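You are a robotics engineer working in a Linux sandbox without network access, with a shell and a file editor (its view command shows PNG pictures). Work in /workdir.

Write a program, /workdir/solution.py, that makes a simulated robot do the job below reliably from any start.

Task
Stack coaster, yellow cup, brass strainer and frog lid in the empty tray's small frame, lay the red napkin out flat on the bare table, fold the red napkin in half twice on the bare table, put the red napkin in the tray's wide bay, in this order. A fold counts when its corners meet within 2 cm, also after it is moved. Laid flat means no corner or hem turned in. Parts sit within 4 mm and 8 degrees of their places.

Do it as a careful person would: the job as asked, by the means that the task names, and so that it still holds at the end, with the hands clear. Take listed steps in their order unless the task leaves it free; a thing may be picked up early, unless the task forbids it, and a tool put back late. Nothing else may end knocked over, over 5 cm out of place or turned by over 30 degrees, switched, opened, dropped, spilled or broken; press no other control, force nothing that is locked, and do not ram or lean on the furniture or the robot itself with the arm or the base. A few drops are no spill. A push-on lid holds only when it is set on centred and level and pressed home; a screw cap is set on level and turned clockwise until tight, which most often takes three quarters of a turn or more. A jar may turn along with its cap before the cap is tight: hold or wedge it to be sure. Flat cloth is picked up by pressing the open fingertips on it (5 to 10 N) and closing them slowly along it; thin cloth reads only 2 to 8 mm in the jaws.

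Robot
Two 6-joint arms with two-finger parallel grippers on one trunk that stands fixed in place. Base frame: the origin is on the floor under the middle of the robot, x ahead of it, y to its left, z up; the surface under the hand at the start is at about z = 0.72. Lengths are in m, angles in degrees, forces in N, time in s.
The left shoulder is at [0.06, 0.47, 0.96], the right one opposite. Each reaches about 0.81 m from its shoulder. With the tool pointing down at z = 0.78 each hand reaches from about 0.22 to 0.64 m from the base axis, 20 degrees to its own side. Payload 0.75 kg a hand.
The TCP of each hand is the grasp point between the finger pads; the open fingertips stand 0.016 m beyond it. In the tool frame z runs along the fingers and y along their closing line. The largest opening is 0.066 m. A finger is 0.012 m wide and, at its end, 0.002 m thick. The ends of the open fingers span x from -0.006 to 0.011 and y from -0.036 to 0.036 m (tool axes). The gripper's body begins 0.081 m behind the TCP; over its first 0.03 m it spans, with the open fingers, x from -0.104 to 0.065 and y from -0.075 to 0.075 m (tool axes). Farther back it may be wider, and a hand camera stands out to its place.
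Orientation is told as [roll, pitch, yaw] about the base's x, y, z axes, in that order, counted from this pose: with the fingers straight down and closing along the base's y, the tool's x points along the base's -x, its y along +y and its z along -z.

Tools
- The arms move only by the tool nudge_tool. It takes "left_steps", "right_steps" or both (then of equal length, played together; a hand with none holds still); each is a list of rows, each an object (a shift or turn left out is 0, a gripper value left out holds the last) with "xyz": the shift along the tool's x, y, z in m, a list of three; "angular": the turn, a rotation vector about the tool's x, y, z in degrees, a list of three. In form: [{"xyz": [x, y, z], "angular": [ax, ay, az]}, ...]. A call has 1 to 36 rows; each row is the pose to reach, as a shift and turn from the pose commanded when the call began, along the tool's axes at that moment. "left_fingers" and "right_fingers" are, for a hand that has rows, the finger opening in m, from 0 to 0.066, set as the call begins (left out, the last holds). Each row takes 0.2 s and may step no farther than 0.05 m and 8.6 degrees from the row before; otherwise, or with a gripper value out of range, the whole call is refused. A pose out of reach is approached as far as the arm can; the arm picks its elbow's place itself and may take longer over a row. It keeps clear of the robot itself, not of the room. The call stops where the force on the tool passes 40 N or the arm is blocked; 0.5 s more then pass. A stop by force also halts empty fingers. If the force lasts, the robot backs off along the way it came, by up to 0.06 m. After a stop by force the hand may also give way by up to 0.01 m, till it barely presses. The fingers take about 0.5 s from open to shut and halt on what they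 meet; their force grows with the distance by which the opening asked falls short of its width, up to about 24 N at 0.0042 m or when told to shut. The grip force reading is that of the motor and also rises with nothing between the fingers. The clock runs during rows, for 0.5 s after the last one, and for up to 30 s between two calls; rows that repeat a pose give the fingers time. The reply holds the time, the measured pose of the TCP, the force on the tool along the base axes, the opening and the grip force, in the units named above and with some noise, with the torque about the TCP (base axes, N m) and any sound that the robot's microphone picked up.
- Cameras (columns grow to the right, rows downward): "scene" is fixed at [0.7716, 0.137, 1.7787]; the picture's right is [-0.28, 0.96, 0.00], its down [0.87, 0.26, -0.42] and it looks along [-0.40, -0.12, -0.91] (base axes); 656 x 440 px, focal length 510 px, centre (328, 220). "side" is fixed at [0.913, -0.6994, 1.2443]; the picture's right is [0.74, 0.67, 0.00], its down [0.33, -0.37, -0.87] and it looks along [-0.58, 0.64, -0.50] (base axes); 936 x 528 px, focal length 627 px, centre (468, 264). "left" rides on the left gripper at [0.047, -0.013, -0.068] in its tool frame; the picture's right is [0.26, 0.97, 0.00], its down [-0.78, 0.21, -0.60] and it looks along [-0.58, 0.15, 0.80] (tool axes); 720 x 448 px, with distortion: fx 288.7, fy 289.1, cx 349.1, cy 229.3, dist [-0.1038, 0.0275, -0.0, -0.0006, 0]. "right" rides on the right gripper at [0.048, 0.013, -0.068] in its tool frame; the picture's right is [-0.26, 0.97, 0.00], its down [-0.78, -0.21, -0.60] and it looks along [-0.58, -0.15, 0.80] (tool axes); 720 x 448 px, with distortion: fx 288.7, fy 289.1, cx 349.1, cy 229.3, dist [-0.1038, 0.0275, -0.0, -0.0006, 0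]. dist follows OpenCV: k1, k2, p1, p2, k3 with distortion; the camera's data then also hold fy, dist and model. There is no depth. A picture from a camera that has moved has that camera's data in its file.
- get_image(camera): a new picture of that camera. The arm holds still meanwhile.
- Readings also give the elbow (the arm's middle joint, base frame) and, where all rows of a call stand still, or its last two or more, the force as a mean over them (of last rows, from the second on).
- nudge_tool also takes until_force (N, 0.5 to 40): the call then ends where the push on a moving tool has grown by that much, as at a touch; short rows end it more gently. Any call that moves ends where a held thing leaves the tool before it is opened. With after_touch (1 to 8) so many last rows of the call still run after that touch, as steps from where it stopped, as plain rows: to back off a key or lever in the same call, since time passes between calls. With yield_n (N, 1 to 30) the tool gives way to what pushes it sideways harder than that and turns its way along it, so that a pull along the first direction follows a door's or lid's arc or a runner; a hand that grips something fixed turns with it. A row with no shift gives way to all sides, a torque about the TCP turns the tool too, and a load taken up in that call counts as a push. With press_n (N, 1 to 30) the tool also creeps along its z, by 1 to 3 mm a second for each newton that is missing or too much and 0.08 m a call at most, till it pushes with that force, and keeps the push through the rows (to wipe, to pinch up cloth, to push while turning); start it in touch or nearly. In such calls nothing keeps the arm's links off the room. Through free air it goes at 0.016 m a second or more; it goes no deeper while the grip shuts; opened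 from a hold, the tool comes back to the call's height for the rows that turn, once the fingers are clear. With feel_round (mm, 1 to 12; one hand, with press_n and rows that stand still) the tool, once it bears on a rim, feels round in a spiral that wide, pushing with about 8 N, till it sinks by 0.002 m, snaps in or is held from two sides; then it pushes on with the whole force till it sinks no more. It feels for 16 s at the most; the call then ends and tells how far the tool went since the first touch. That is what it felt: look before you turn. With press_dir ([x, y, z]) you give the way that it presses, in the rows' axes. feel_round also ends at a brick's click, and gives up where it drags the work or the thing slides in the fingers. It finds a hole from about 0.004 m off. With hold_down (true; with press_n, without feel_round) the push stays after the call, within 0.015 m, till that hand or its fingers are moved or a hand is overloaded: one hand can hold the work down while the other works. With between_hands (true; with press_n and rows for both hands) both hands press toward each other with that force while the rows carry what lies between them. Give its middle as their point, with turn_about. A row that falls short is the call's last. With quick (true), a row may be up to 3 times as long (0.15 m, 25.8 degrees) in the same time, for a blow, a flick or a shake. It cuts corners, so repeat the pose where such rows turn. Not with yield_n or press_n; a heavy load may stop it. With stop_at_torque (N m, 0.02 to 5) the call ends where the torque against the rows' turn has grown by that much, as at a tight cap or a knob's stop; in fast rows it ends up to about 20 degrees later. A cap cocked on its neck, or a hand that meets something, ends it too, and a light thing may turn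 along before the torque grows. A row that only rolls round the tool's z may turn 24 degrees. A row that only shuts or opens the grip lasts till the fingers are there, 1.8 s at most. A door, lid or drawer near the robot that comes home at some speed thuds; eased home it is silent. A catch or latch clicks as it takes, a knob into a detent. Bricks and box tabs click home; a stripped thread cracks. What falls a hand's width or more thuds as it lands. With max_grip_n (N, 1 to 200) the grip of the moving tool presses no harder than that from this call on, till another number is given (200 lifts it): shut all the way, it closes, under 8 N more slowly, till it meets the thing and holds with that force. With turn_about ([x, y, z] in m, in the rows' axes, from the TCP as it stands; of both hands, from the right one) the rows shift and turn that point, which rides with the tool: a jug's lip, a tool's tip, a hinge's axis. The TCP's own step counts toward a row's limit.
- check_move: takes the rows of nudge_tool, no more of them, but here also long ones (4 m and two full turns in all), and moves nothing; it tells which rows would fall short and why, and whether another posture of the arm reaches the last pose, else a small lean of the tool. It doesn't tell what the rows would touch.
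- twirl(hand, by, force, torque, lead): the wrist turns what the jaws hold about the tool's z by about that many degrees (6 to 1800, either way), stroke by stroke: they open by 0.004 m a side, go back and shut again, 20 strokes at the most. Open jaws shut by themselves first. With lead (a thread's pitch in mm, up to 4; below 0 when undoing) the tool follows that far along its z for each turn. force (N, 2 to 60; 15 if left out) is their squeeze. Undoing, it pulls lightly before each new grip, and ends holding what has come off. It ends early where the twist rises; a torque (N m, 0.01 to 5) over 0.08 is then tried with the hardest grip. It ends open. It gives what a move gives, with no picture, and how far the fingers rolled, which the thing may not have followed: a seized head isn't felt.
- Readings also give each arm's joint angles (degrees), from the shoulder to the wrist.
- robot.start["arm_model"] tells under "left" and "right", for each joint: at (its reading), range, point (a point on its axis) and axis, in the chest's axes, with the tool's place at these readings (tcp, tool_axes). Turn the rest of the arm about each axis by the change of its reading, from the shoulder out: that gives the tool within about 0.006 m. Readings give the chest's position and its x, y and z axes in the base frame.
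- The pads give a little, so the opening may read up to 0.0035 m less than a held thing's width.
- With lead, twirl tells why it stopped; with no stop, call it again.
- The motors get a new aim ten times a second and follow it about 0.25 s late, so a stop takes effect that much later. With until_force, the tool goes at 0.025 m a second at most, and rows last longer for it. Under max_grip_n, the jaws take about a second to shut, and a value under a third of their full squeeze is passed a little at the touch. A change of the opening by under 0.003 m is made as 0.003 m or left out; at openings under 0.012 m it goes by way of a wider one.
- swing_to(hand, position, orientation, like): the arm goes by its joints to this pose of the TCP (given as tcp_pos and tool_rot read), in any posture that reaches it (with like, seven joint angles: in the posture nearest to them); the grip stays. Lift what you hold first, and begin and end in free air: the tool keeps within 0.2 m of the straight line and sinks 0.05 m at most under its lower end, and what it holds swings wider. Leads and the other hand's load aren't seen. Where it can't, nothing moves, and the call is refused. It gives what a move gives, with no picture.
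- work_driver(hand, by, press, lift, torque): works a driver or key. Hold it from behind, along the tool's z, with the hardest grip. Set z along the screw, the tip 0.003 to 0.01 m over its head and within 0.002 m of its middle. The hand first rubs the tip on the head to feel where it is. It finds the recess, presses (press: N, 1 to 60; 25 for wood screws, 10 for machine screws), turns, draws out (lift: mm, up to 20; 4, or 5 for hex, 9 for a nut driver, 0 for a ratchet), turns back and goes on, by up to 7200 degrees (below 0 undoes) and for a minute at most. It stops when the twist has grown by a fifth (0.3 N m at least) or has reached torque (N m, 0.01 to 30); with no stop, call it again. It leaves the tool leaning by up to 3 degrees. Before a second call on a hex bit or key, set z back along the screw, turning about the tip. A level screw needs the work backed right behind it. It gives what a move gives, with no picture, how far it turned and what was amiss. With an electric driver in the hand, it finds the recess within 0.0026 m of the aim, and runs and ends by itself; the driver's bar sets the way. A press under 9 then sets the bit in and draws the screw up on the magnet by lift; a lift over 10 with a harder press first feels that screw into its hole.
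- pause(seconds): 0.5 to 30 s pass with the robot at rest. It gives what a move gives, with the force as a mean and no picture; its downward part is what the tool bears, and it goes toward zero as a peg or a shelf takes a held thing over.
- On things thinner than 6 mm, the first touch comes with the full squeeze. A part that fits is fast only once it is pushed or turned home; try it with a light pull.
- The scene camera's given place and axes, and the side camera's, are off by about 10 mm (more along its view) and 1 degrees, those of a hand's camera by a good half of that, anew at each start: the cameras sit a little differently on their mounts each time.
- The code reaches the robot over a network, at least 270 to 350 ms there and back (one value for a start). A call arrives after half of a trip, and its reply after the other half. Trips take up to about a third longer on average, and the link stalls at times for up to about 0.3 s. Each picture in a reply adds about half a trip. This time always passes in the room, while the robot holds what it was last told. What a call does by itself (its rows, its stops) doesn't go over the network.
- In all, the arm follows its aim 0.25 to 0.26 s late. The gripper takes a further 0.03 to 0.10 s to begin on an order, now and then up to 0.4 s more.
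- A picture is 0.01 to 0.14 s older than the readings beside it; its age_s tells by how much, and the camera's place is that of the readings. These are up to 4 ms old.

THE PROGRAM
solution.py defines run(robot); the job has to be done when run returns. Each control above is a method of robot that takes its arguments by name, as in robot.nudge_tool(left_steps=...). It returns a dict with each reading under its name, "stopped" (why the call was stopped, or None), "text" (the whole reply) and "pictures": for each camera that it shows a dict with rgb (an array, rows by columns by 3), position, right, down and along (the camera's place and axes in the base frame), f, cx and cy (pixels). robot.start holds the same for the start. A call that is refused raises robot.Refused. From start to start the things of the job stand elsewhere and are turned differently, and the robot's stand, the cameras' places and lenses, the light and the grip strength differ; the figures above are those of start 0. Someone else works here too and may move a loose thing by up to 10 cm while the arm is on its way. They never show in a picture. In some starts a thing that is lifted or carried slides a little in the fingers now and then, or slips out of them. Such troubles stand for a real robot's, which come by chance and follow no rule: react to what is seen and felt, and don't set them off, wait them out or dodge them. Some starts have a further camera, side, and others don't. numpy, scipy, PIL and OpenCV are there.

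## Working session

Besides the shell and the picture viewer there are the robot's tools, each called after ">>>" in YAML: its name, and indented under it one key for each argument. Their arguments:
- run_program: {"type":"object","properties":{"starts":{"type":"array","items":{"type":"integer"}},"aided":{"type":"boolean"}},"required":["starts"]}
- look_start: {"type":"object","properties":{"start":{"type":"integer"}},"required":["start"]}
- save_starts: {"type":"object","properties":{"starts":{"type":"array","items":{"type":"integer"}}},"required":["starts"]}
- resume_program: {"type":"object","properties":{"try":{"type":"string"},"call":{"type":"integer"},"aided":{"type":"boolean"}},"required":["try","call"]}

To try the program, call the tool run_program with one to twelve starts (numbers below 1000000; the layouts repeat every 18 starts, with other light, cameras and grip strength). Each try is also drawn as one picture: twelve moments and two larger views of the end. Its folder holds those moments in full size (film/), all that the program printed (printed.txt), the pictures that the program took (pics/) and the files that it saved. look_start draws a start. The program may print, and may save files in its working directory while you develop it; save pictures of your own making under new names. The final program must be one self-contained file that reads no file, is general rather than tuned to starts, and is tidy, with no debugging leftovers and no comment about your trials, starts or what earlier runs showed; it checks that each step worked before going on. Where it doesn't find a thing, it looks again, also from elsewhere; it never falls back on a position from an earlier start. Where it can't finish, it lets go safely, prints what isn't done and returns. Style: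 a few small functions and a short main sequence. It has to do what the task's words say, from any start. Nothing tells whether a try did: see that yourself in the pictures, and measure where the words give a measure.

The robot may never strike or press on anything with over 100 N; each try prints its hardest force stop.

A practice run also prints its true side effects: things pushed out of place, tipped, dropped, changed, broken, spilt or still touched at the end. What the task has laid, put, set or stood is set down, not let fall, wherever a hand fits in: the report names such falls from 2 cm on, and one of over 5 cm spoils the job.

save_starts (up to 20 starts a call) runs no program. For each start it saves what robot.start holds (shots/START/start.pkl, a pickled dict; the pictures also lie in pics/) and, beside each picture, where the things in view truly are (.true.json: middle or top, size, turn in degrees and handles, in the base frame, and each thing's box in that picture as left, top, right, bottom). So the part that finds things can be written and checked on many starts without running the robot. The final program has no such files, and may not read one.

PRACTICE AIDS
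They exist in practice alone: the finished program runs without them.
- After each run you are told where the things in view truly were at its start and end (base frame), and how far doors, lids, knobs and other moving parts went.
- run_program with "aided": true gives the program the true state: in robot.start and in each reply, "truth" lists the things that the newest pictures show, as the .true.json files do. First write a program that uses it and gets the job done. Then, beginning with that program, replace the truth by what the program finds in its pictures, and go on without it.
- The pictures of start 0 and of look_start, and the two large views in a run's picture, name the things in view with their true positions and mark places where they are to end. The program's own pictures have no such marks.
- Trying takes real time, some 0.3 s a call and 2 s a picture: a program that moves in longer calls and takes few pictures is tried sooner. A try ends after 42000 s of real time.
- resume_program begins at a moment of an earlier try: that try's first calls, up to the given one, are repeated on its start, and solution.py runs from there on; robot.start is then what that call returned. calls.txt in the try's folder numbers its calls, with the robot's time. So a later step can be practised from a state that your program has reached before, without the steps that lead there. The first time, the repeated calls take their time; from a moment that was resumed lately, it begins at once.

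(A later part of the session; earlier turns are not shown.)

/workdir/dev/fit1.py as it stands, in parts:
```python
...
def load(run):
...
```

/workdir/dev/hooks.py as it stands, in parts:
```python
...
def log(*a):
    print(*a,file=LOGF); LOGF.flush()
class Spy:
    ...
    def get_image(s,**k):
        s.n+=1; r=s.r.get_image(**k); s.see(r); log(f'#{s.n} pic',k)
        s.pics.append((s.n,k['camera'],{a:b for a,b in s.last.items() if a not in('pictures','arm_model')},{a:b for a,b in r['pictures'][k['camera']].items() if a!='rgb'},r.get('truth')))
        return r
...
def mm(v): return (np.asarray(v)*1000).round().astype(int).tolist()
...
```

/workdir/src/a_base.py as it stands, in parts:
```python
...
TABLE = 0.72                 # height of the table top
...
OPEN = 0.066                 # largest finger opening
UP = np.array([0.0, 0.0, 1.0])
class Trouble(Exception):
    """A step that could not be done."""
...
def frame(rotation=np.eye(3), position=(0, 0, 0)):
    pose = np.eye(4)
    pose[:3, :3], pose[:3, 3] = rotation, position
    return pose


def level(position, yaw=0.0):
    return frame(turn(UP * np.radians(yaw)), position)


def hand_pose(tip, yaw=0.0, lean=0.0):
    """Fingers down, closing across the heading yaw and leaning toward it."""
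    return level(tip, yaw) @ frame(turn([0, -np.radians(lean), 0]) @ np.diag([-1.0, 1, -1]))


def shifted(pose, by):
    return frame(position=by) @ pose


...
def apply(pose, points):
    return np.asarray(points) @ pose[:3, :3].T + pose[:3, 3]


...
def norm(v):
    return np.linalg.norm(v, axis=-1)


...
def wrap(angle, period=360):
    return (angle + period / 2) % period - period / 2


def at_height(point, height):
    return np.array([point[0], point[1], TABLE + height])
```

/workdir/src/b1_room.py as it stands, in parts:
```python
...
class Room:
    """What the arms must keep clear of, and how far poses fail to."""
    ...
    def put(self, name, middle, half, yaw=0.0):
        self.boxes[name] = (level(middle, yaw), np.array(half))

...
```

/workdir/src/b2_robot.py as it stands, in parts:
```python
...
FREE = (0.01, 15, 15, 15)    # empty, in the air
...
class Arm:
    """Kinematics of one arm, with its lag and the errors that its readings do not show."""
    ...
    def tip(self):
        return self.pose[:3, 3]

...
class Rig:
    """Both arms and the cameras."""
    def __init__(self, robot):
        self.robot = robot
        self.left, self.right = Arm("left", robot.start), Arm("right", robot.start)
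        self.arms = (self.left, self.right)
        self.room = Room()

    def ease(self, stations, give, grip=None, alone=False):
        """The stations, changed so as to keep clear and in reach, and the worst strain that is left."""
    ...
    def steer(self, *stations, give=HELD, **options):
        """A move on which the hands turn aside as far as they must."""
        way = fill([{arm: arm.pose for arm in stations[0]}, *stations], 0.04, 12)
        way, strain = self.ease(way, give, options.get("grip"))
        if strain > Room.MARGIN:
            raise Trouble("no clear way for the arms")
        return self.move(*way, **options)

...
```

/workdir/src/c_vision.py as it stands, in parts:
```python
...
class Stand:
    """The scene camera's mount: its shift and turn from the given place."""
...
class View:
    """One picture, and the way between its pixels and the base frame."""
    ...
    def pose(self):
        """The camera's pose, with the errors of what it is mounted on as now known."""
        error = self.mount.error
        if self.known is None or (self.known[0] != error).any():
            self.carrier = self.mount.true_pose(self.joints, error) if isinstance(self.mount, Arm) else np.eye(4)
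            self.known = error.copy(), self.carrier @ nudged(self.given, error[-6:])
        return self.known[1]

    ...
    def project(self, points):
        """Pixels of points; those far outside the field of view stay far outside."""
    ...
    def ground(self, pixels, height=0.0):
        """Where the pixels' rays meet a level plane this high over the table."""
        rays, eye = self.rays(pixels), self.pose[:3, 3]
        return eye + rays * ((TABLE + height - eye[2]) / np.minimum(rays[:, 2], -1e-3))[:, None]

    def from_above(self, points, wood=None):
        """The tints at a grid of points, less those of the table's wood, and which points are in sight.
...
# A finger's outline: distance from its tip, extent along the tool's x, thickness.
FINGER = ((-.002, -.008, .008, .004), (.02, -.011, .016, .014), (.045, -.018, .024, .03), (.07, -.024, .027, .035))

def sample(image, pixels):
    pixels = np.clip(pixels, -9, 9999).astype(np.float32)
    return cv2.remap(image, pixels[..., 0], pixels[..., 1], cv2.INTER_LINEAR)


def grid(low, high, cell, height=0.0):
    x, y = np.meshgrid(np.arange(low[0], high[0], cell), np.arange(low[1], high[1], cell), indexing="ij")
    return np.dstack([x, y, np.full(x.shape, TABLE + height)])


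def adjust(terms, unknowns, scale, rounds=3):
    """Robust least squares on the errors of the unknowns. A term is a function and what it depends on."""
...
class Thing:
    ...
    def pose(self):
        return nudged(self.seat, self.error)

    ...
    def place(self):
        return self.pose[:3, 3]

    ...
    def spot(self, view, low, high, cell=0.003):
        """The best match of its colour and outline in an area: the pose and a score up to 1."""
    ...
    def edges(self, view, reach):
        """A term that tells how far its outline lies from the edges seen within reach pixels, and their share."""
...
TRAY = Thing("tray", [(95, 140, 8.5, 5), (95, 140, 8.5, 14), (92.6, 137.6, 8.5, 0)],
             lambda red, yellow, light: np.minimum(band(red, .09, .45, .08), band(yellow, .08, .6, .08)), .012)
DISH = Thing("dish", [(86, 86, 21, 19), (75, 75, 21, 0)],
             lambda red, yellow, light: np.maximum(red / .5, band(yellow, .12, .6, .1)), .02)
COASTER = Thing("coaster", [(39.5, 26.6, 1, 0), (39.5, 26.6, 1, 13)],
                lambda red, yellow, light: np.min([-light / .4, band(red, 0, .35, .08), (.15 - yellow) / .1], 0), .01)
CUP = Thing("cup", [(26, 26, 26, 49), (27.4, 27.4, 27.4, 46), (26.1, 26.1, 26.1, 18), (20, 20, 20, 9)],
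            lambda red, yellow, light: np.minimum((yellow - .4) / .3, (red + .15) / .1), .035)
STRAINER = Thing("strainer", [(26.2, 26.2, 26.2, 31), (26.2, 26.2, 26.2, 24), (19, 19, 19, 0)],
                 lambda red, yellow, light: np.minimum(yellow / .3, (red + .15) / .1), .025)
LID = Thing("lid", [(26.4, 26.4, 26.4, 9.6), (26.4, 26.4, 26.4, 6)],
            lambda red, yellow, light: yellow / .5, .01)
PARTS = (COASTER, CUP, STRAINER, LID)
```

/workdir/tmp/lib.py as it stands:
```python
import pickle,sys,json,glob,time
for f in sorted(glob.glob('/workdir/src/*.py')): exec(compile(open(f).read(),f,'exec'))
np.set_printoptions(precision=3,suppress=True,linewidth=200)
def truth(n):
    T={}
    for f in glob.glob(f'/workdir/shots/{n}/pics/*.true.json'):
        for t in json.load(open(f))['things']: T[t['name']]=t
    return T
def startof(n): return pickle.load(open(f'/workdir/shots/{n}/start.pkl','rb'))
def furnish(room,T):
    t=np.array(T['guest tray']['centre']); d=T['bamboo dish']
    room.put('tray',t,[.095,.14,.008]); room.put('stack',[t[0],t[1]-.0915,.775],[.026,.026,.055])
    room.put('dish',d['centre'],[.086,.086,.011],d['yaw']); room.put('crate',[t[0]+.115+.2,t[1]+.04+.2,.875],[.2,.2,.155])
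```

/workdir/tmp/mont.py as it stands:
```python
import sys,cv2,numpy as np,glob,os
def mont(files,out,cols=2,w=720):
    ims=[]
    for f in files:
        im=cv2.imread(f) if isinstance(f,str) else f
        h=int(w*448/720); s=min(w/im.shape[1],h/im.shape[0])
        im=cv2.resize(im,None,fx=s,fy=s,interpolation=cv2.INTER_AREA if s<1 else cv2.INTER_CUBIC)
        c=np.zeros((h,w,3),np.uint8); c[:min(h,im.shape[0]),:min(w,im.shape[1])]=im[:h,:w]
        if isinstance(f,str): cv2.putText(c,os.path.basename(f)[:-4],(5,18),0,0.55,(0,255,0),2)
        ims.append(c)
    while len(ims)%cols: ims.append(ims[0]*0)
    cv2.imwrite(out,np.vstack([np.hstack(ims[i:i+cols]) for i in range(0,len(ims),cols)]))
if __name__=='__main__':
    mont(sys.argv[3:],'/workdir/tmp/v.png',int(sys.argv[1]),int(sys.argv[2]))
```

View /workdir/tmp/v.png

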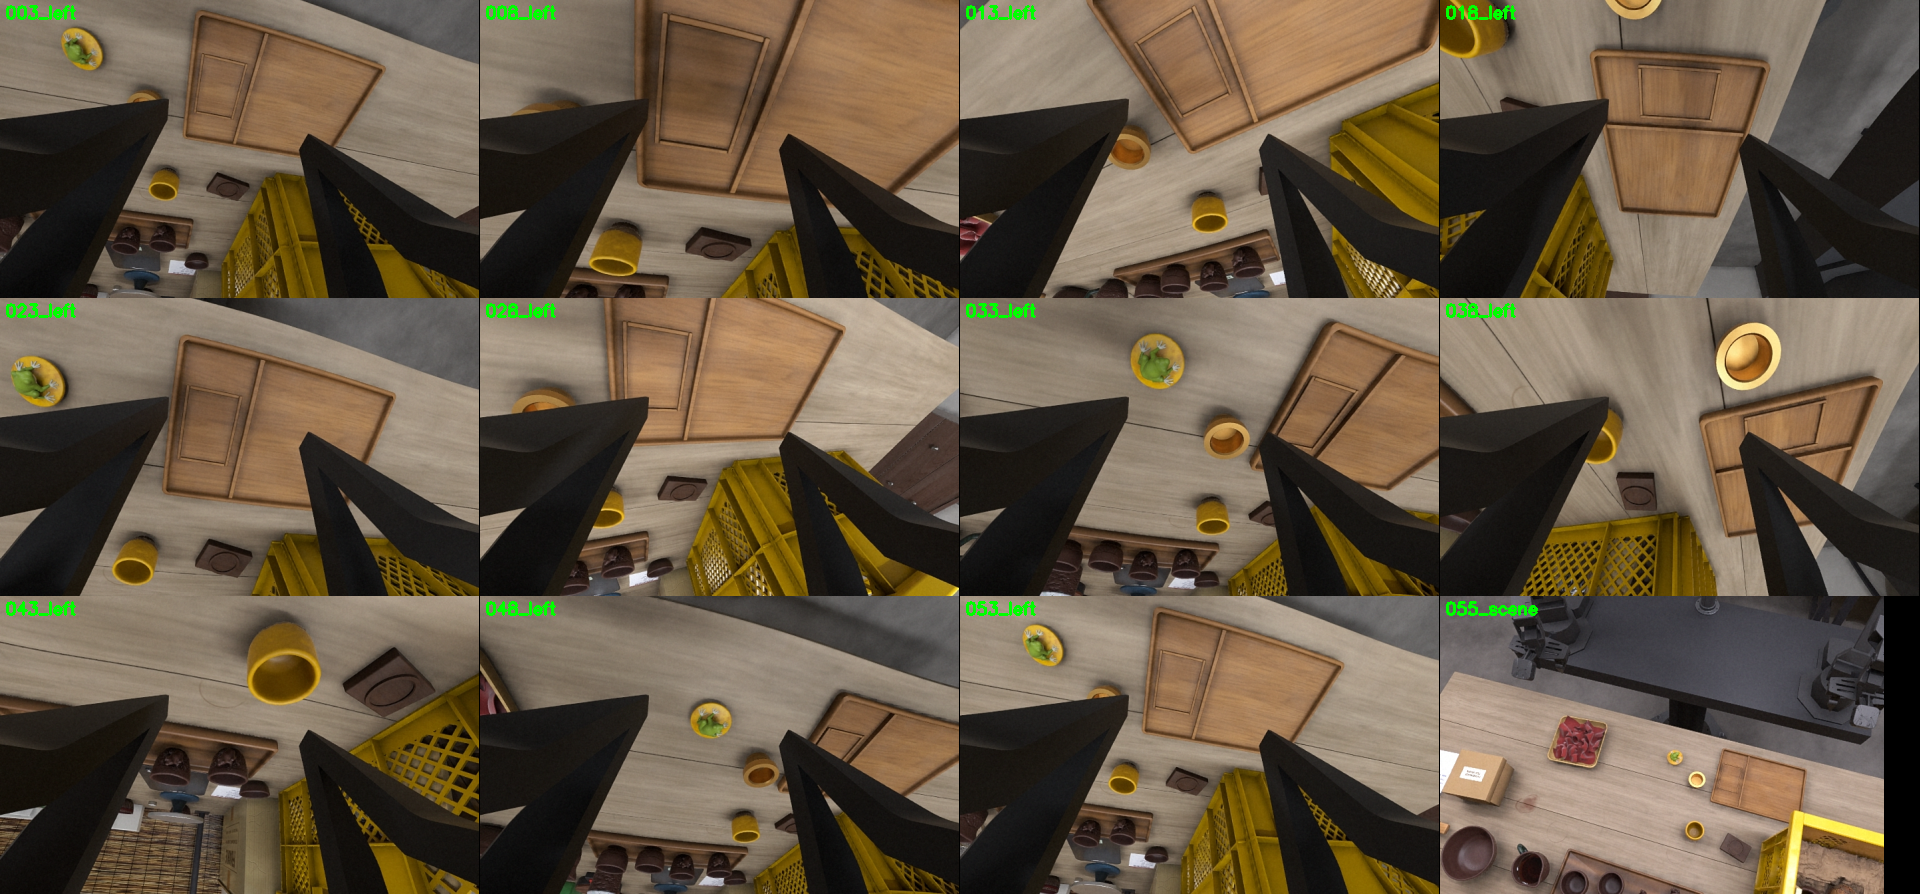

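```bash
cd /workdir && for r in 042 043 065 067 068; do grep -oE "t=[0-9.]+ rt=[0-9]+" runs/${r}_start0/dev.txt | sed -n '1p;$p' | tr '\n' ' '; echo; done; python3 - <<'E'
exec(open('/workdir/tmp/lib.py').read())
for n in range(7,18):
    T=truth(n); t=np.array(T['guest tray']['centre']) if 'guest tray' in T else np.zeros(2)
    print(n,t[:2],*[f"{k.split()[-1]}{np.round(np.array(T[k]['centre'])[:2],2)}" for k in ('wooden coaster','yellow guest cup','brass strainer','frog lid') if k in T], round(wrap(T['wooden coaster']['yaw']+90,180)), np.round(T['bamboo dish']['centre'][:2],2), round(T['bamboo dish']['yaw']))
print(list(truth(0)))
print(truth(0)['guest tray'])
for n in (0,2,9,12): print(startof(n)['pictures']['scene']['position'],startof(n)['pictures']['scene']['along'],startof(n)['pictures']['scene']['f'],startof(n)['chest position'])
E
python3 tmp/mont.py 6 320 $(for n in $(seq 0 17); do ls shots/$n/pics/*scene.png; done)
```

```text
t=160.8 rt=2 t=232.0 rt=236 
t=229.2 rt=235 t=268.6 rt=379 
t=234.6 rt=3 t=274.2 rt=120 
t=277.0 rt=3 t=331.8 rt=143 
t=316.2 rt=71 t=382.2 rt=270 
7 [0. 0.] coaster[0.59 0.28] cup[0.62 0.15] strainer[0.5  0.06] lid[0.32 0.02] 26 [ 0.5  -0.27] -127
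8 [0.385 0.32 ] coaster[0.66 0.25] cup[0.57 0.06] strainer[0.43 0.09] lid[ 0.37 -0.04] 38 [ 0.46 -0.35] -92
9 [0.385 0.22 ] coaster[0.69 0.19] cup[ 0.61 -0.07] strainer[ 0.49 -0.08] lid[ 0.36 -0.05] 88 [ 0.46 -0.39] -98
10 [0.385 0.22 ] coaster[0.61 0.16] cup[0.55 0.05] strainer[ 0.45 -0.07] lid[ 0.36 -0.06] -22 [ 0.44 -0.4 ] -108
11 [0.385 0.42 ] coaster[0.56 0.36] cup[0.62 0.19] strainer[0.45 0.2 ] lid[0.38 0.21] -74 [ 0.48 -0.17] -110
12 [0.485 0.42 ] coaster[0.64 0.35] cup[0.65 0.22] strainer[0.41 0.23] lid[0.56 0.17] 58 [ 0.61 -0.19] -68
13 [0.385 0.42 ] coaster[0.43 0.16] cup[0.62 0.21] strainer[0.52 0.2 ] lid[0.61 0.35] 64 [ 0.5  -0.19] -87
14 [0.385 0.42 ] coaster[0.55 0.38] cup[0.57 0.15] strainer[0.45 0.17] lid[0.36 0.12] -48 [ 0.39 -0.2 ] -94
15 [0.435 0.37 ] coaster[0.64 0.34] cup[0.61 0.08] strainer[0.47 0.17] lid[0.52 0.05] -85 [ 0.49 -0.22] -99
16 [0.335 0.27 ] coaster[0.5  0.23] cup[ 0.52 -0.03] strainer[0.46 0.06] lid[0.29 0.02] -10 [ 0.45 -0.34] -90
17 [0.335 0.37 ] coaster[0.53 0.3 ] cup[0.53 0.18] strainer[0.46 0.07] lid[0.29 0.16] 17 [ 0.32 -0.31] -102
['wooden coaster', 'yellow guest cup', 'brass strainer', 'frog lid', 'red napkin', 'bare table', "tray's wide bay", 'guest tray', 'bamboo dish', 'spare wooden slat', 'white-rimmed tasting cup']
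{'name': 'guest tray', 'centre': [0.385, 0.32, 0.728], 'size': [0.28, 0.19, 0.016], 'yaw': -90.0, 'tilt': 0, 'foot_top_z': [0.72, 0.736], 'box': [359, -13, 707, 216]}
[0.772 0.137 1.779] [-0.405 -0.119 -0.906] 509.9 [0.0001, 0.0001, 0.9598]
[0.506 0.302 1.827] [ 0.008 -0.233 -0.972] 399.9 [-0.0, 0.0001, 0.96]
[0.608 0.044 1.784] [-0.15  -0.093 -0.984] 459.7 [0.0003, 0.0001, 0.96]
[0.71  0.105 1.817] [-0.22  -0.016 -0.975] 505.2 [0.0001, 0.0001, 0.9601]
```

View /workdir/tmp/v.png

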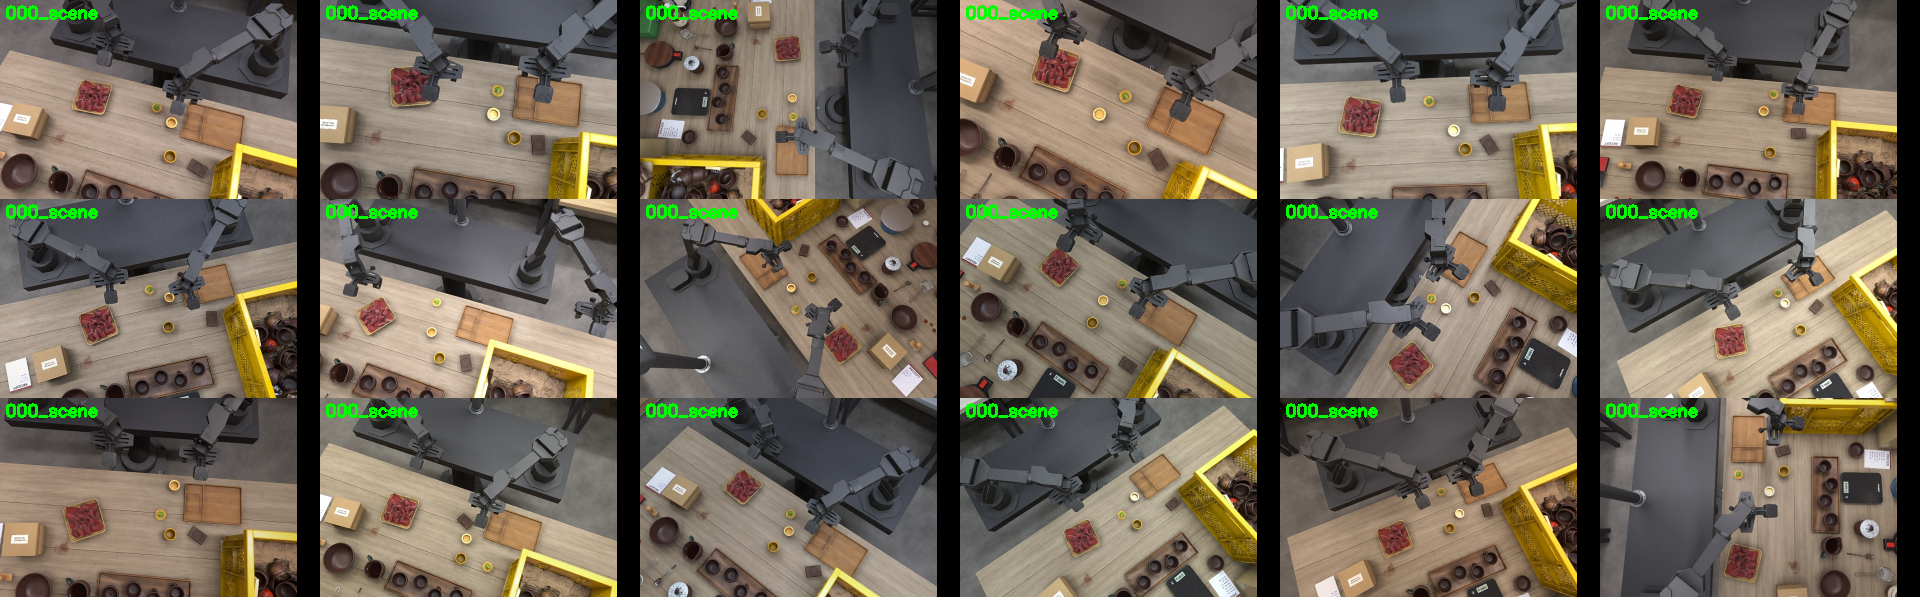

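```bash
cd /workdir && cat >> tmp/lib.py <<'E'
NAMES={'guest tray':TRAY,'bamboo dish':DISH,'wooden coaster':COASTER,'yellow guest cup':CUP,'brass strainer':STRAINER,'frog lid':LID}
def tpose(t):
    return level([*t['centre'][:2],t['foot_top_z'][0] if 'foot_top_z' in t else TABLE],t['yaw']+90)
def draw(view,things,im=None,s=1):
    im=cv2.resize(view.rgb[...,::-1].copy(),None,fx=s,fy=s,interpolation=cv2.INTER_CUBIC) if im is None else im
    for th in things:
        p=view.project(apply(th.pose,th.hull))
        if np.abs(p).max()<3000: cv2.polylines(im,[cv2.convexHull(((p+.5)*s*16-8).astype(np.int32))],True,(0,255,0),1,cv2.LINE_AA,4)
    return im
from mont import mont
E
sed -i '1s/^/import sys; sys.path.insert(0,"\/workdir\/tmp")\n/' tmp/lib.py
cat > tmp/t.py <<'E'
exec(open('/workdir/tmp/lib.py').read())
ims=[];out={}
for n in range(18):
    S=startof(n); T=truth(n)
    if 'guest tray' not in T: continue
    arms=[Arm(s,S) for s in('left','right')]; st=Stand(); v=View(S['pictures']['scene'],st,arms)
    terms=[];things=[]
    for k,th in NAMES.items():
        if k not in T: continue
        th.put(tpose(T[k])); things.append(th); pose,sc=th.spot(v,th.place-.045,th.place+.045)
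        if sc>.5:
            px=v.project(pose[:3,3]+UP*th.height); terms.append((lambda th=th,px=px:v.project(th.place+UP*th.height)-px,st))
    adjust(terms,[st],3,5)
    for reach in (6,4,3,3): adjust([th.edges(v,reach)[0] for th in things],[st],.6,2)
    print(n,st.error,[round(th.edges(v,3)[1],2) for th in things])
    out[n]=st.error.copy()
    t=np.array(T['guest tray']['centre'])
    # rectified at rim height and table height
    for h in (0,.31):
        g=grid(t[:2]+[-.1,-.15],t[:2]+[.4,.45],.002,h); im=sample(v.rgb,v.project(g))[::-1,::-1,::-1].copy()
        for k in range(0,11): 
            cv2.line(im,(0,250-1-k*25),(6,250-1-k*25),(0,255,0)); cv2.line(im,(300-1-k*25-0,0),(300-1-k*25,6),(0,255,0))
        cv2.line(im,(0,250-1-50-57),(300,250-1-50-57),(255,0,0)); cv2.line(im,(300-1-75-20,0),(300-1-75-20,250),(255,0,0))
        ims.append(im)
pickle.dump(out,open('tmp/stand.pkl','wb'))
ims=ims[:24]
cv2.imwrite('tmp/v.png',np.vstack([np.hstack(ims[i:i+6]) for i in range(0,24,6)]))
E
time python3 tmp/t.py
```

```text
0 [ 0.01  -0.015  0.03  -0.004 -0.026 -0.01 ] [np.float64(0.81), np.float64(0.92), np.float64(1.0), np.float64(0.9), np.float64(0.56), np.float64(0.98)]
1 [ 0.005 -0.011  0.01   0.002  0.018 -0.005] [np.float64(0.9), np.float64(0.62), np.float64(1.0), np.float64(0.88), np.float64(0.0), np.float64(1.0)]
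2 [ 0.013 -0.006  0.008  0.031  0.012 -0.009] [np.float64(0.6), np.float64(0.98), np.float64(1.0), np.float64(0.96), np.float64(0.79), np.float64(0.94)]
3 [ 0.027  0.004  0.018 -0.011  0.023 -0.003] [np.float64(0.88), np.float64(0.71), np.float64(0.85), np.float64(0.85), np.float64(0.38), np.float64(1.0)]
4 [-0.006 -0.004 -0.005  0.01   0.01  -0.009] [np.float64(0.77), np.float64(1.0), np.float64(1.0), np.float64(0.88), np.float64(0.0), np.float64(0.98)]
5 [-0.001  0.003  0.014 -0.018 -0.018 -0.003] [np.float64(0.64), np.float64(0.92), np.float64(1.0), np.float64(0.79), np.float64(0.44), np.float64(0.67)]
6 [-0.001  0.005  0.003 -0.007 -0.007 -0.007] [np.float64(0.53), np.float64(0.83), np.float64(1.0), np.float64(0.6), np.float64(0.65), np.float64(0.98)]
8 [-0.005 -0.     0.039  0.004 -0.002 -0.002] [np.float64(0.62), np.float64(0.47), np.float64(1.0), np.float64(0.94), np.float64(0.46), np.float64(1.0)]
9 [-0.     0.005  0.011 -0.015 -0.012  0.01 ] [np.float64(0.62), np.float64(0.88), np.float64(1.0), np.float64(0.73), np.float64(0.48), np.float64(0.77)]
10 [ 0.015  0.018 -0.013  0.008  0.024  0.005] [np.float64(0.68), np.float64(0.72), np.float64(0.96), np.float64(0.85), np.float64(0.0), np.float64(0.75)]
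11 [ 0.009  0.005  0.02  -0.01   0.015 -0.005] [np.float64(0.72), np.float64(0.6), np.float64(1.0), np.float64(0.81), np.float64(0.0), np.float64(1.0)]
12 [ 0.01  -0.     0.009  0.016 -0.004 -0.004] [np.float64(0.93), np.float64(0.92), np.float64(1.0), np.float64(0.44), np.float64(0.5), np.float64(0.96)]
13 [-0.001 -0.009  0.013  0.022 -0.    -0.022] [np.float64(0.66), np.float64(0.91), np.float64(0.98), np.float64(0.83), np.float64(0.29), np.float64(1.0)]
14 [ 0.006 -0.011  0.015  0.012 -0.003 -0.004] [np.float64(0.68), np.float64(0.92), np.float64(1.0), np.float64(0.96), np.float64(0.65), np.float64(0.98)]
15 [ 0.019  0.018  0.016 -0.009  0.017 -0.006] [np.float64(1.0), np.float64(0.82), np.float64(0.96), np.float64(0.81), np.float64(0.0), np.float64(1.0)]
16 [ 0.004  0.002  0.014 -0.004 -0.009 -0.005] [np.float64(0.72), np.float64(0.78), np.float64(1.0), np.float64(0.77), np.float64(0.0), np.float64(0.9)]
17 [ 0.01  -0.006  0.018 -0.009  0.02   0.006] [np.float64(0.78), np.float64(0.72), np.float64(0.9), np.float64(0.98), np.float64(0.0), np.float64(1.0)]Traceback (most recent call last):
  File "/workdir/tmp/t.py", line 27, in <module>
    cv2.imwrite('tmp/v.png',np.vstack([np.hstack(ims[i:i+6]) for i in range(0,24,6)]))
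                                       ~~~~~~~~~^^^^^^^^^^^^
    return _nx.concatenate(arrs, 1, dtype=dtype, casting=casting)
           ~~~~~~~~~~~~~~~^^^^^^^^^^^^^^^^^^^^^^^^^^^^^^^^^^^^^^^
ValueError: all the input array dimensions except for the concatenation axis must match exactly, but along dimension 0, the array at index 0 has size 251 and the array at index 2 has size 250

real	0m7.197s
user	0m7.143s
sys	0m0.130s
```

View /workdir/tmp/v.png

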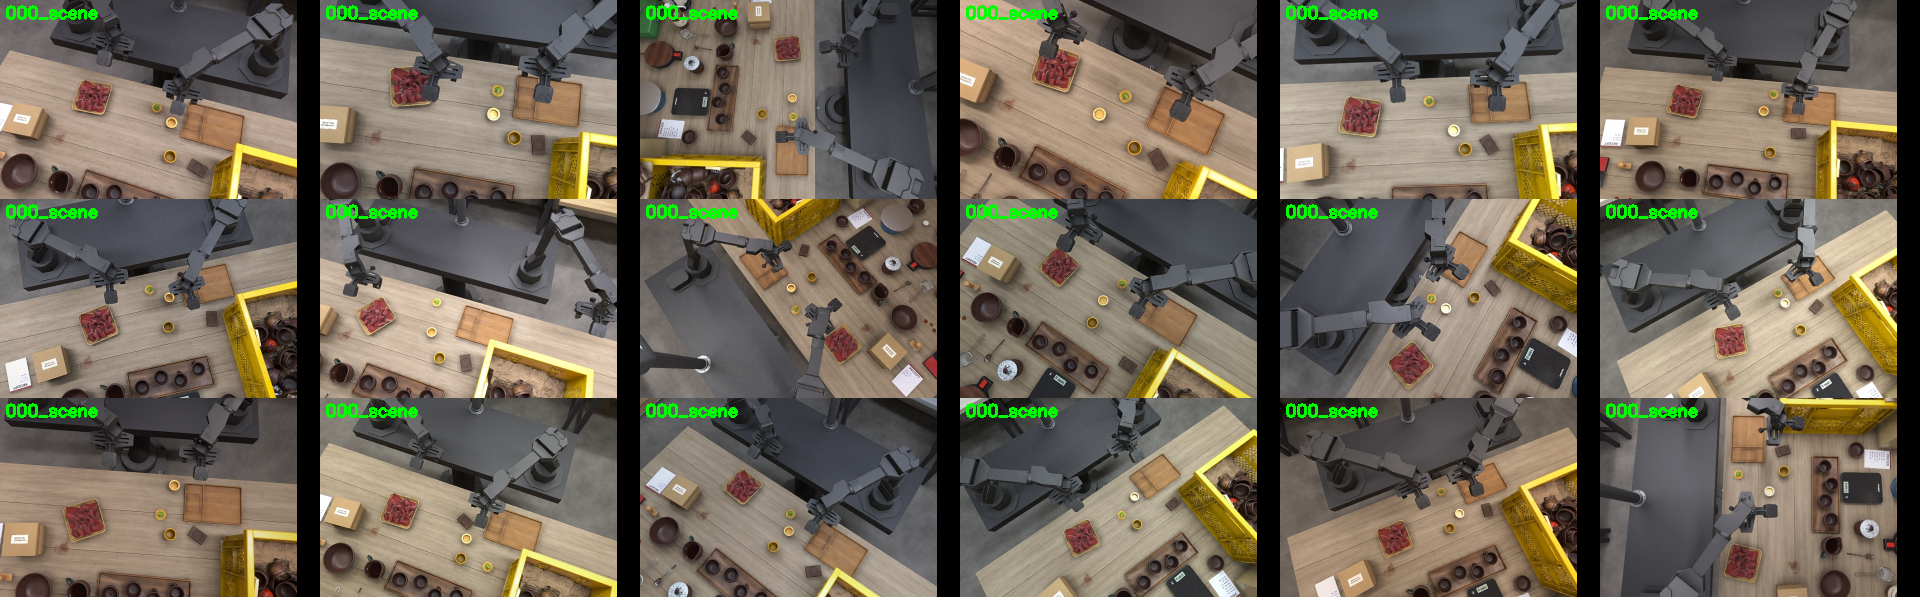

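```bash
cd /workdir && sed -i 's/ims.append(im)/ims.append(im[:250,:300])/; s/ims=ims\[:24\]/ims=ims[:30]/; s/range(0,24,6)/range(0,30,6)/; s/    print(n,st.error.*//' tmp/t.py && python3 tmp/t.py
```

```text
(no output)
```

View /workdir/tmp/v.png

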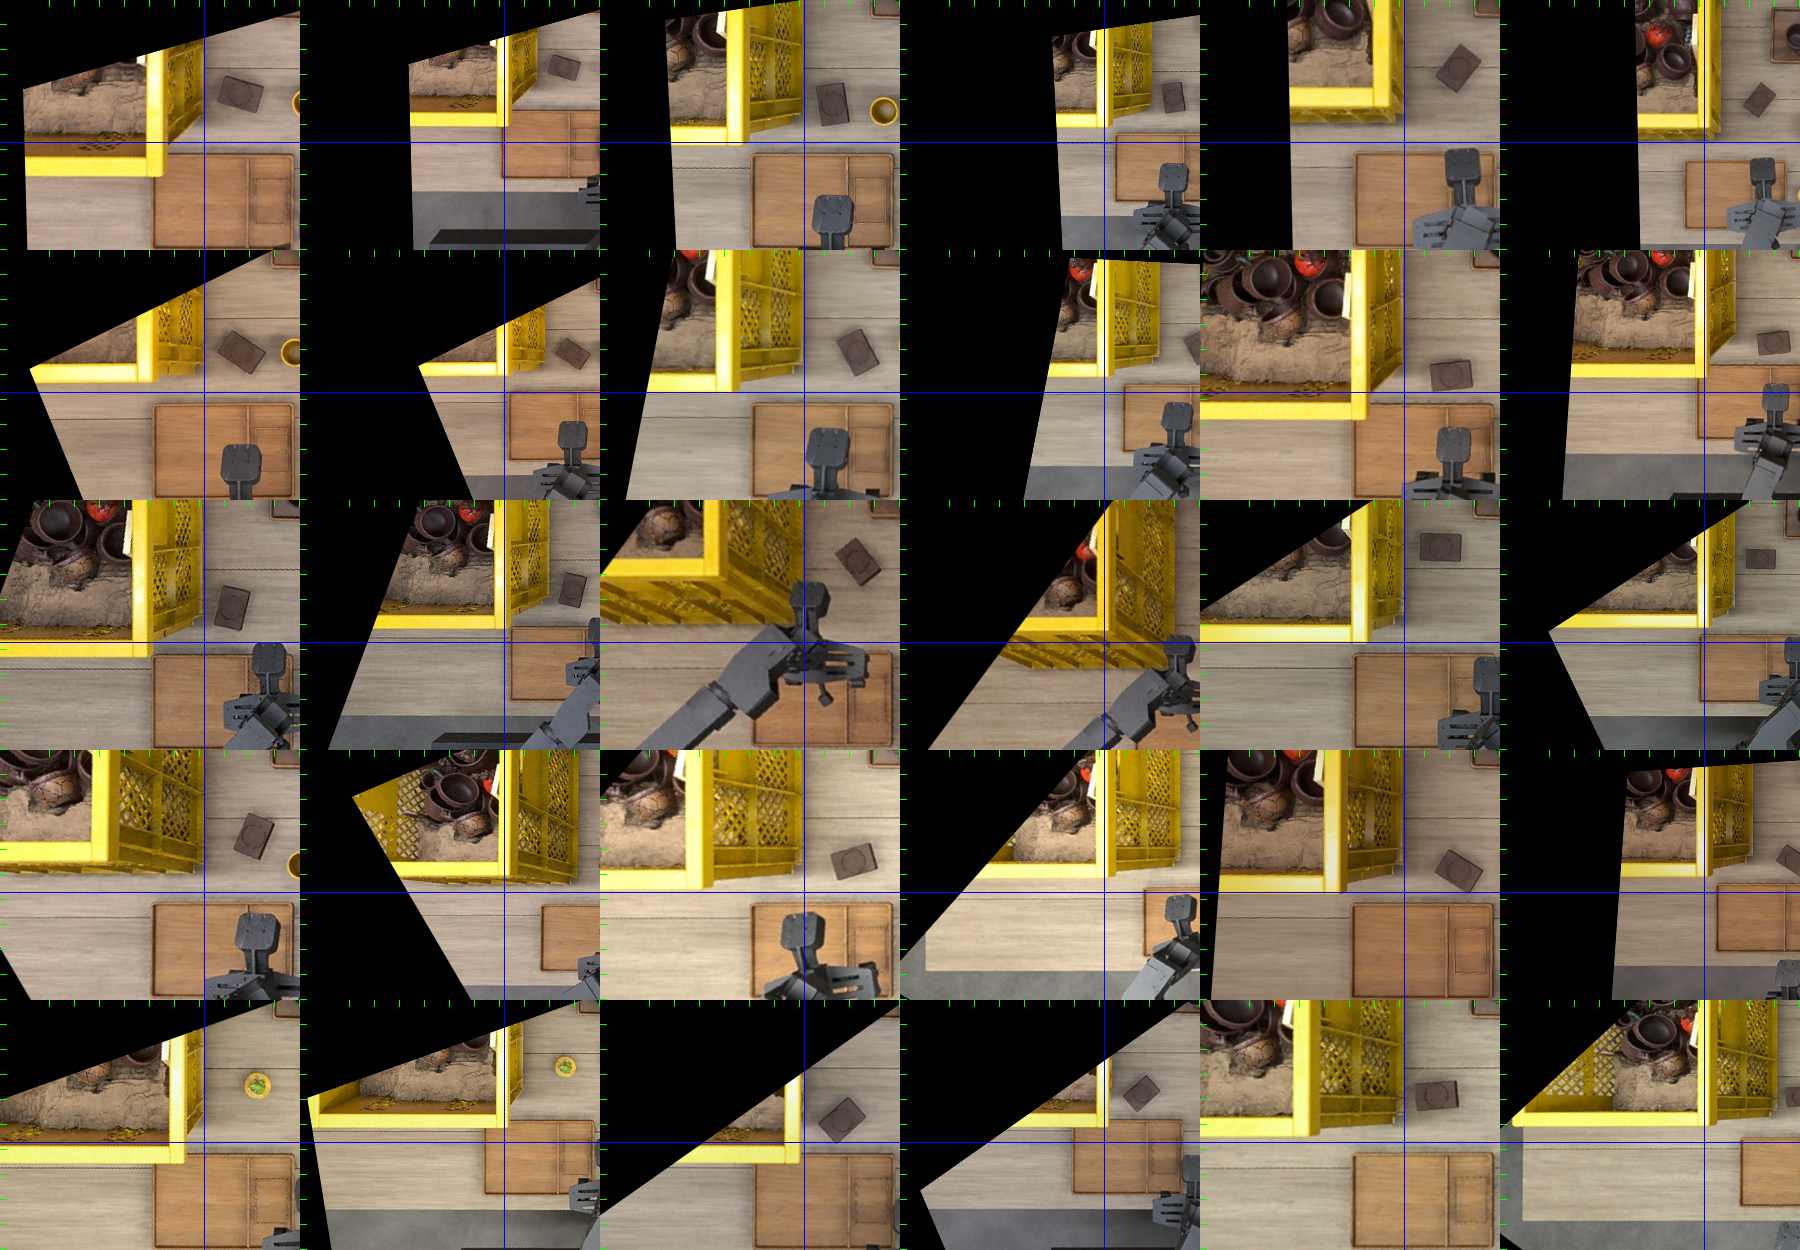

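```bash
cd /workdir
python3 - <<'E'
import re
s=open('/workdir/src/b2_robot.py').read()
s=s.replace('''        self.room = Room()

''','''        self.room, self.stand = Room(), Stand()

    def look(self, arm=None):
        """A new picture from a hand's camera, or else from the scene camera."""
        mount = arm or self.stand
        picture = self.robot.get_image(camera=mount.side)["pictures"][mount.side]
        return View(picture, mount, [other for other in self.arms if other is not arm])

''')
open('/workdir/src/b2_robot.py','w').write(s)
s=open('/workdir/src/a_base.py').read()
s=s.replace('''def shifted(pose, by):''','''def aimed(target, yaw, lean, away):
    """A hand pose that points at the target, which then shows clear of the fingers in its camera."""
    return hand_pose(target, yaw, lean) @ frame(position=-UP * away)


def shifted(pose, by):''').rstrip()+'\n'
open('/workdir/src/a_base.py','w').write(s)
s=open('/workdir/src/c_vision.py').read()
s=s.replace("(.02, -.011, .016, .014), (.045, -.018, .024, .03), (.07, -.024, .027, .035)","(.02, -.011, .013, .014), (.045, -.018, .018, .03), (.07, -.024, .021, .035)")
open('/workdir/src/c_vision.py','w').write(s)
E
cat > src/d_survey.py <<'E'


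# ---------------------------------------------------------------- the survey

def park(rig, arms=None):
    """Takes the hands up and out of the scene camera's way."""
    arms = arms or rig.arms
    sides = {arm: np.sign(arm.shoulder[1]) for arm in arms}
    raised = {arm: shifted(arm.pose, UP * max(0, TABLE + 0.15 - arm.tip[2])) for arm in arms}
    rig.steer(raised, {arm: hand_pose([.16, .22 * side, .97], -70 * side) for arm, side in sides.items()},
              give=FREE, grip=OPEN, speed=0.22)


def find_crate(view):
    """The corner of the tall yellow crate that is nearest to the work, or None."""
    red, yellow, _ = np.moveaxis(view.tints - view.mount.wood, -1, 0)
    labels, _ = ndimage.label(ndimage.binary_opening((yellow > .45) & (red < .25) & (view.clear > 0)))
    sizes = np.bincount(labels[labels > 0], minlength=1)
    if sizes.max() < 1200:
        return None
    pixels = np.argwhere(labels == sizes.argmax())[:, ::-1]
    rim, foot = (np.percentile(view.ground(pixels, height), 0.2, axis=0) for height in (0.31, 0))
    return np.maximum(rim, foot - 0.012)


def furnish(room, view):
    """Tells the room where the tray, the dish and the crate are."""
    room.put("tray", TRAY.place + UP * .008, [*TRAY.half, .008], TRAY.yaw)
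    room.put("dish", DISH.place + UP * .011, [*DISH.half, .011], DISH.yaw)
    corner = find_crate(view)
    if corner is not None:
        room.put("crate", at_height(corner + 0.2, 0.155), [.2, .2, .155])


def find_parts(view, parts, low, high):
    """Puts each part where it matches best and no other has been found. Returns those found."""
    view, found = copy.copy(view), []
    view.clear = view.clear.copy()
    for part in sorted(parts, key=lambda part: part is STRAINER):
        pose, score = part.spot(view, low, high)
        if score > 0.33:
            part.put(pose)
            found.append(part)
            cv2.fillConvexPoly(view.clear, cv2.convexHull(view.project(apply(pose, part.hull)).astype(np.int32)), 0)
    return found


def first_look(rig):
    """Finds all things roughly in the scene picture."""
    for attempt in range(3):
        view = rig.look()
        missing = []
        for thing, low, high in ((TRAY, [.2, 0], [.65, .6]), (DISH, [.2, -.6], [.75, 0])):
            pose, score = thing.spot(view, low, high, cell=0.004)
            thing.put(pose)
            missing += [thing] * bool(score < 0.45)
        found = find_parts(view, PARTS, [TRAY.place[0] - .14, DISH.place[1] + .13], TRAY.place + [.35, .02, 0])
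        missing += [part for part in PARTS if part not in found]
        if not missing:
            return view
    raise Trouble("cannot find the " + ", ".join(thing.name for thing in missing))


def tour(rig):
    """Pictures of the things from both hands, in many postures."""
    near = sorted((part.place for part in PARTS), key=lambda place: norm(place - rig.right.shoulder))
    tray, dish, middle = TRAY.place, DISH.place, (near[0] + near[1]) / 2
    stops = [((tray, 0, 0, .24), (near[0], 30, 35, .2)),
             ((tray, 40, -10, .15), (middle, 70, 40, .14)),
             ((tray - [0, .06, 0], -20, 15, .1), (near[0], 120, 20, .12)),
             ((tray, -70, -10, .17), (dish, 100, 5, .14)),
             ((near[2], -30, 35, .16), (dish, 0, 0, .2)),
             ((middle, -100, 30, .13), (dish, -45, 15, .11)),
             ((near[0], -30, 15, .11), (dish, 20, -20, .13))]
    views = []
    for stop in stops:
        rig.steer({arm: aimed(*aim) for arm, aim in zip(rig.arms, stop)}, give=FREE, speed=0.22)
        views += [rig.look(arm) for arm in rig.arms]
    return views
E
cat > dev/x8.py <<'E'
def run(robot):
    R=Spy(robot); rig=Rig(R)
    try:
        park(rig); v=first_look(rig); furnish(rig.room,v)
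        for k,th in NAMES.items(): log('RES',k,mm(th.place-R.T[k]['centre'])[:2] if k in R.T else None)
        log('RES crate',mm(find_crate(v)-TRAY.place))
        tour(rig); park(rig); rig.look()
    except Trouble as e: log('RES Trouble',e)
    pickle.dump(({k:v for k,v in robot.start.items() if k!='pictures'},R.pics),open('log.pkl','wb'))
E
cat >> dev/hooks.py <<'E'
NAMES={'guest tray':TRAY,'bamboo dish':DISH,'wooden coaster':COASTER,'yellow guest cup':CUP,'brass strainer':STRAINER,'frog lid':LID}
E
python3 - <<'E'
s=open('/workdir/src/c_vision.py').read()
s=s.replace("lambda red, yellow, light: yellow / .5, .01)","lambda red, yellow, light: np.minimum(yellow / .5, .6 + np.clip(-red, -.1, .2) / .3), .01)")
open('/workdir/src/c_vision.py','w').write(s)
E
cat > tmp/t.py <<'E'
exec(open('/workdir/tmp/lib.py').read())
for n in range(18):
    S=startof(n); T=truth(n)
    if 'guest tray' not in T: continue
    arms=[Arm(s,S) for s in('left','right')]; st=Stand(); v=View(S['pictures']['scene'],st,arms)
    t=np.array(T['guest tray']['centre']); d=np.array(T['bamboo dish']['centre'])
    r=[]
    for k,th in list(NAMES.items())[2:]:
        pose,sc=th.spot(v,[t[0]-.14,d[1]+.13],t+[.35,.02,0]); near=min(list(NAMES)[2:],key=lambda q:norm(pose[:2,3]-T[q]['centre'][:2]) if q in T else 9)
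        r.append(f"{th.name}:{near.split()[-1] if near!=k else 'ok'} {sc:.2f}")
    f=find_parts(v,PARTS,[t[0]-.14,d[1]+.13],t+[.35,.02,0])
    print(n,r,[int(norm(th.place[:2]-T[k]['centre'][:2])*1000) if th in f and k in T else None for k,th in list(NAMES.items())[2:]],((find_crate(v)-t)*1000).round()[:2])
E
python3 tmp/t.py
```

```text
0 ['coaster:ok 0.48', 'cup:ok 0.69', 'strainer:cup 0.91', 'lid:ok 0.50'] [38, 37, 31, 35] [120.  43.]
1 ['coaster:ok 0.53', 'cup:ok 0.69', 'strainer:cup 0.89', 'lid:ok 0.50'] [14, 17, 12, 18] [154.  37.]
2 ['coaster:ok 0.56', 'cup:ok 0.75', 'strainer:ok 0.86', 'lid:ok 0.51'] [30, 28, 33, 30] [140.   3.]
3 ['coaster:ok 0.43', 'cup:ok 0.68', 'strainer:cup 0.89', 'lid:ok 0.51'] [6, 7, 10, 9] [138.  36.]
4 ['coaster:ok 0.54', 'cup:ok 0.70', 'strainer:cup 0.83', 'lid:ok 0.52'] [16, 17, 199, 19] [159.  24.]
5 ['coaster:ok 0.67', 'cup:ok 0.68', 'strainer:cup 0.89', 'lid:ok 0.36'] [32, 32, 32, 30] [123.  52.]
6 ['coaster:ok 0.48', 'cup:ok 0.69', 'strainer:cup 0.86', 'lid:ok 0.52'] [13, 12, 8, 11] [132.  37.]
8 ['coaster:ok 0.57', 'cup:ok 0.83', 'strainer:ok 0.81', 'lid:ok 0.51'] [26, 17, 14, 13] [127.   6.]
9 ['coaster:ok 0.51', 'cup:ok 0.68', 'strainer:cup 0.90', 'lid:ok 0.40'] [11, 15, 17, 16] [137.  37.]
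10 ['coaster:ok 0.53', 'cup:ok 0.73', 'strainer:cup 0.73', 'lid:ok 0.37'] [25, 24, 145, 25] [157.   7.]
11 ['coaster:ok 0.71', 'cup:ok 0.70', 'strainer:cup 0.76', 'lid:ok 0.50'] [7, 7, 92, 9] [154.  32.]
12 ['coaster:ok 0.62', 'cup:ok 0.66', 'strainer:ok 0.90', 'lid:ok 0.52'] [24, 20, 25, 23] [136.   9.]
13 ['coaster:ok 0.54', 'cup:ok 0.68', 'strainer:cup 0.88', 'lid:ok 0.52'] [29, 27, 29, 27] [141.   4.]
14 ['coaster:ok 0.76', 'cup:ok 0.75', 'strainer:ok 0.90', 'lid:ok 0.49'] [10, 11, 11, 11] [136.  24.]
15 ['coaster:ok 0.43', 'cup:ok 0.67', 'strainer:cup 0.81', 'lid:ok 0.52'] [24, 11, 69, 10] [148.  18.]
16 ['coaster:ok 0.58', 'cup:ok 0.65', 'strainer:cup 0.84', 'lid:ok 0.46'] [14, 16, 109, 16] [133.  25.]
17 ['coaster:ok 0.59', 'cup:ok 0.76', 'strainer:cup 0.75', 'lid:ok 0.56'] [16, 17, 195, 19] [195.  44.]
```

```bash
cd /workdir && cat > tmp/t.py <<'E'
exec(open('/workdir/tmp/lib.py').read())
E=pickle.load(open('tmp/stand.pkl','rb')); rows=[]
for k in ['yellow guest cup','brass strainer','frog lid','wooden coaster']:
  ims=[]
  for n in E:
    S=startof(n); T=truth(n); st=Stand(); st.error=E[n]; v=View(S['pictures']['scene'],st,[])
    c=np.array(T[k]['centre']); g=grid(c-.04,c+.0399,.00075,.025)[:106,:106]; ims.append(sample(v.rgb,v.project(g))[::-1,::-1,::-1].copy()); cv2.putText(ims[-1],str(n),(2,12),0,.45,(0,255,0))
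    if 'strainer' in k:
        g=grid(c-.026,c+.026,.002,.03); t,_=v.from_above(g); r=norm((g-c)[...,:2]); print(n,np.median(t[r<.017],0),np.median(t[(r>.02)&(r<.025)],0),st.wood)
  rows.append(np.hstack(ims))
cv2.imwrite('tmp/v.png',np.vstack(rows))
E
python3 tmp/t.py
```

```text
0 [ 0.149  0.441 -0.022] [0.002 0.3   0.156] [0.123 0.1   5.141]
1 [-0.022  0.312  0.323] [-0.058  0.144  0.366] [0.067 0.089 5.091]
2 [0.14  0.422 0.127] [0.049 0.265 0.198] [0.085 0.11  5.017]
3 [0.099 0.402 0.132] [-0.036  0.242  0.247] [0.148 0.153 5.103]
4 [-0.055  0.176  0.321] [-0.054 -0.003  0.347] [0.062 0.095 5.159]
5 [ 0.162  0.465 -0.091] [0.047 0.29  0.165] [0.119 0.152 5.072]
6 [ 0.192  0.465 -0.318] [0.097 0.302 0.087] [0.081 0.089 5.05 ]
8 [0.13  0.396 0.216] [-0.039  0.215  0.378] [0.131 0.149 4.946]
9 [0.135 0.424 0.144] [0.04  0.266 0.297] [0.057 0.119 4.974]
10 [-0.088  0.053  0.413] [-0.084 -0.027  0.415] [0.091 0.093 5.102]
11 [-0.081  0.06   0.211] [-0.075 -0.066  0.224] [0.085 0.14  5.291]
12 [0.149 0.437 0.026] [0.057 0.286 0.152] [0.134 0.146 5.007]
13 [0.108 0.406 0.066] [-0.055  0.17   0.23 ] [0.092 0.157 5.152]
14 [0.151 0.446 0.021] [0.065 0.291 0.146] [0.068 0.09  5.011]
15 [-0.067  0.094  0.344] [-0.043 -0.031  0.325] [0.054 0.126 5.14 ]
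16 [-0.073  0.144  0.389] [-0.08  -0.003  0.401] [0.152 0.176 5.02 ]
17 [-0.087  0.138  0.341] [-0.082 -0.032  0.383] [0.116 0.119 5.047]
```

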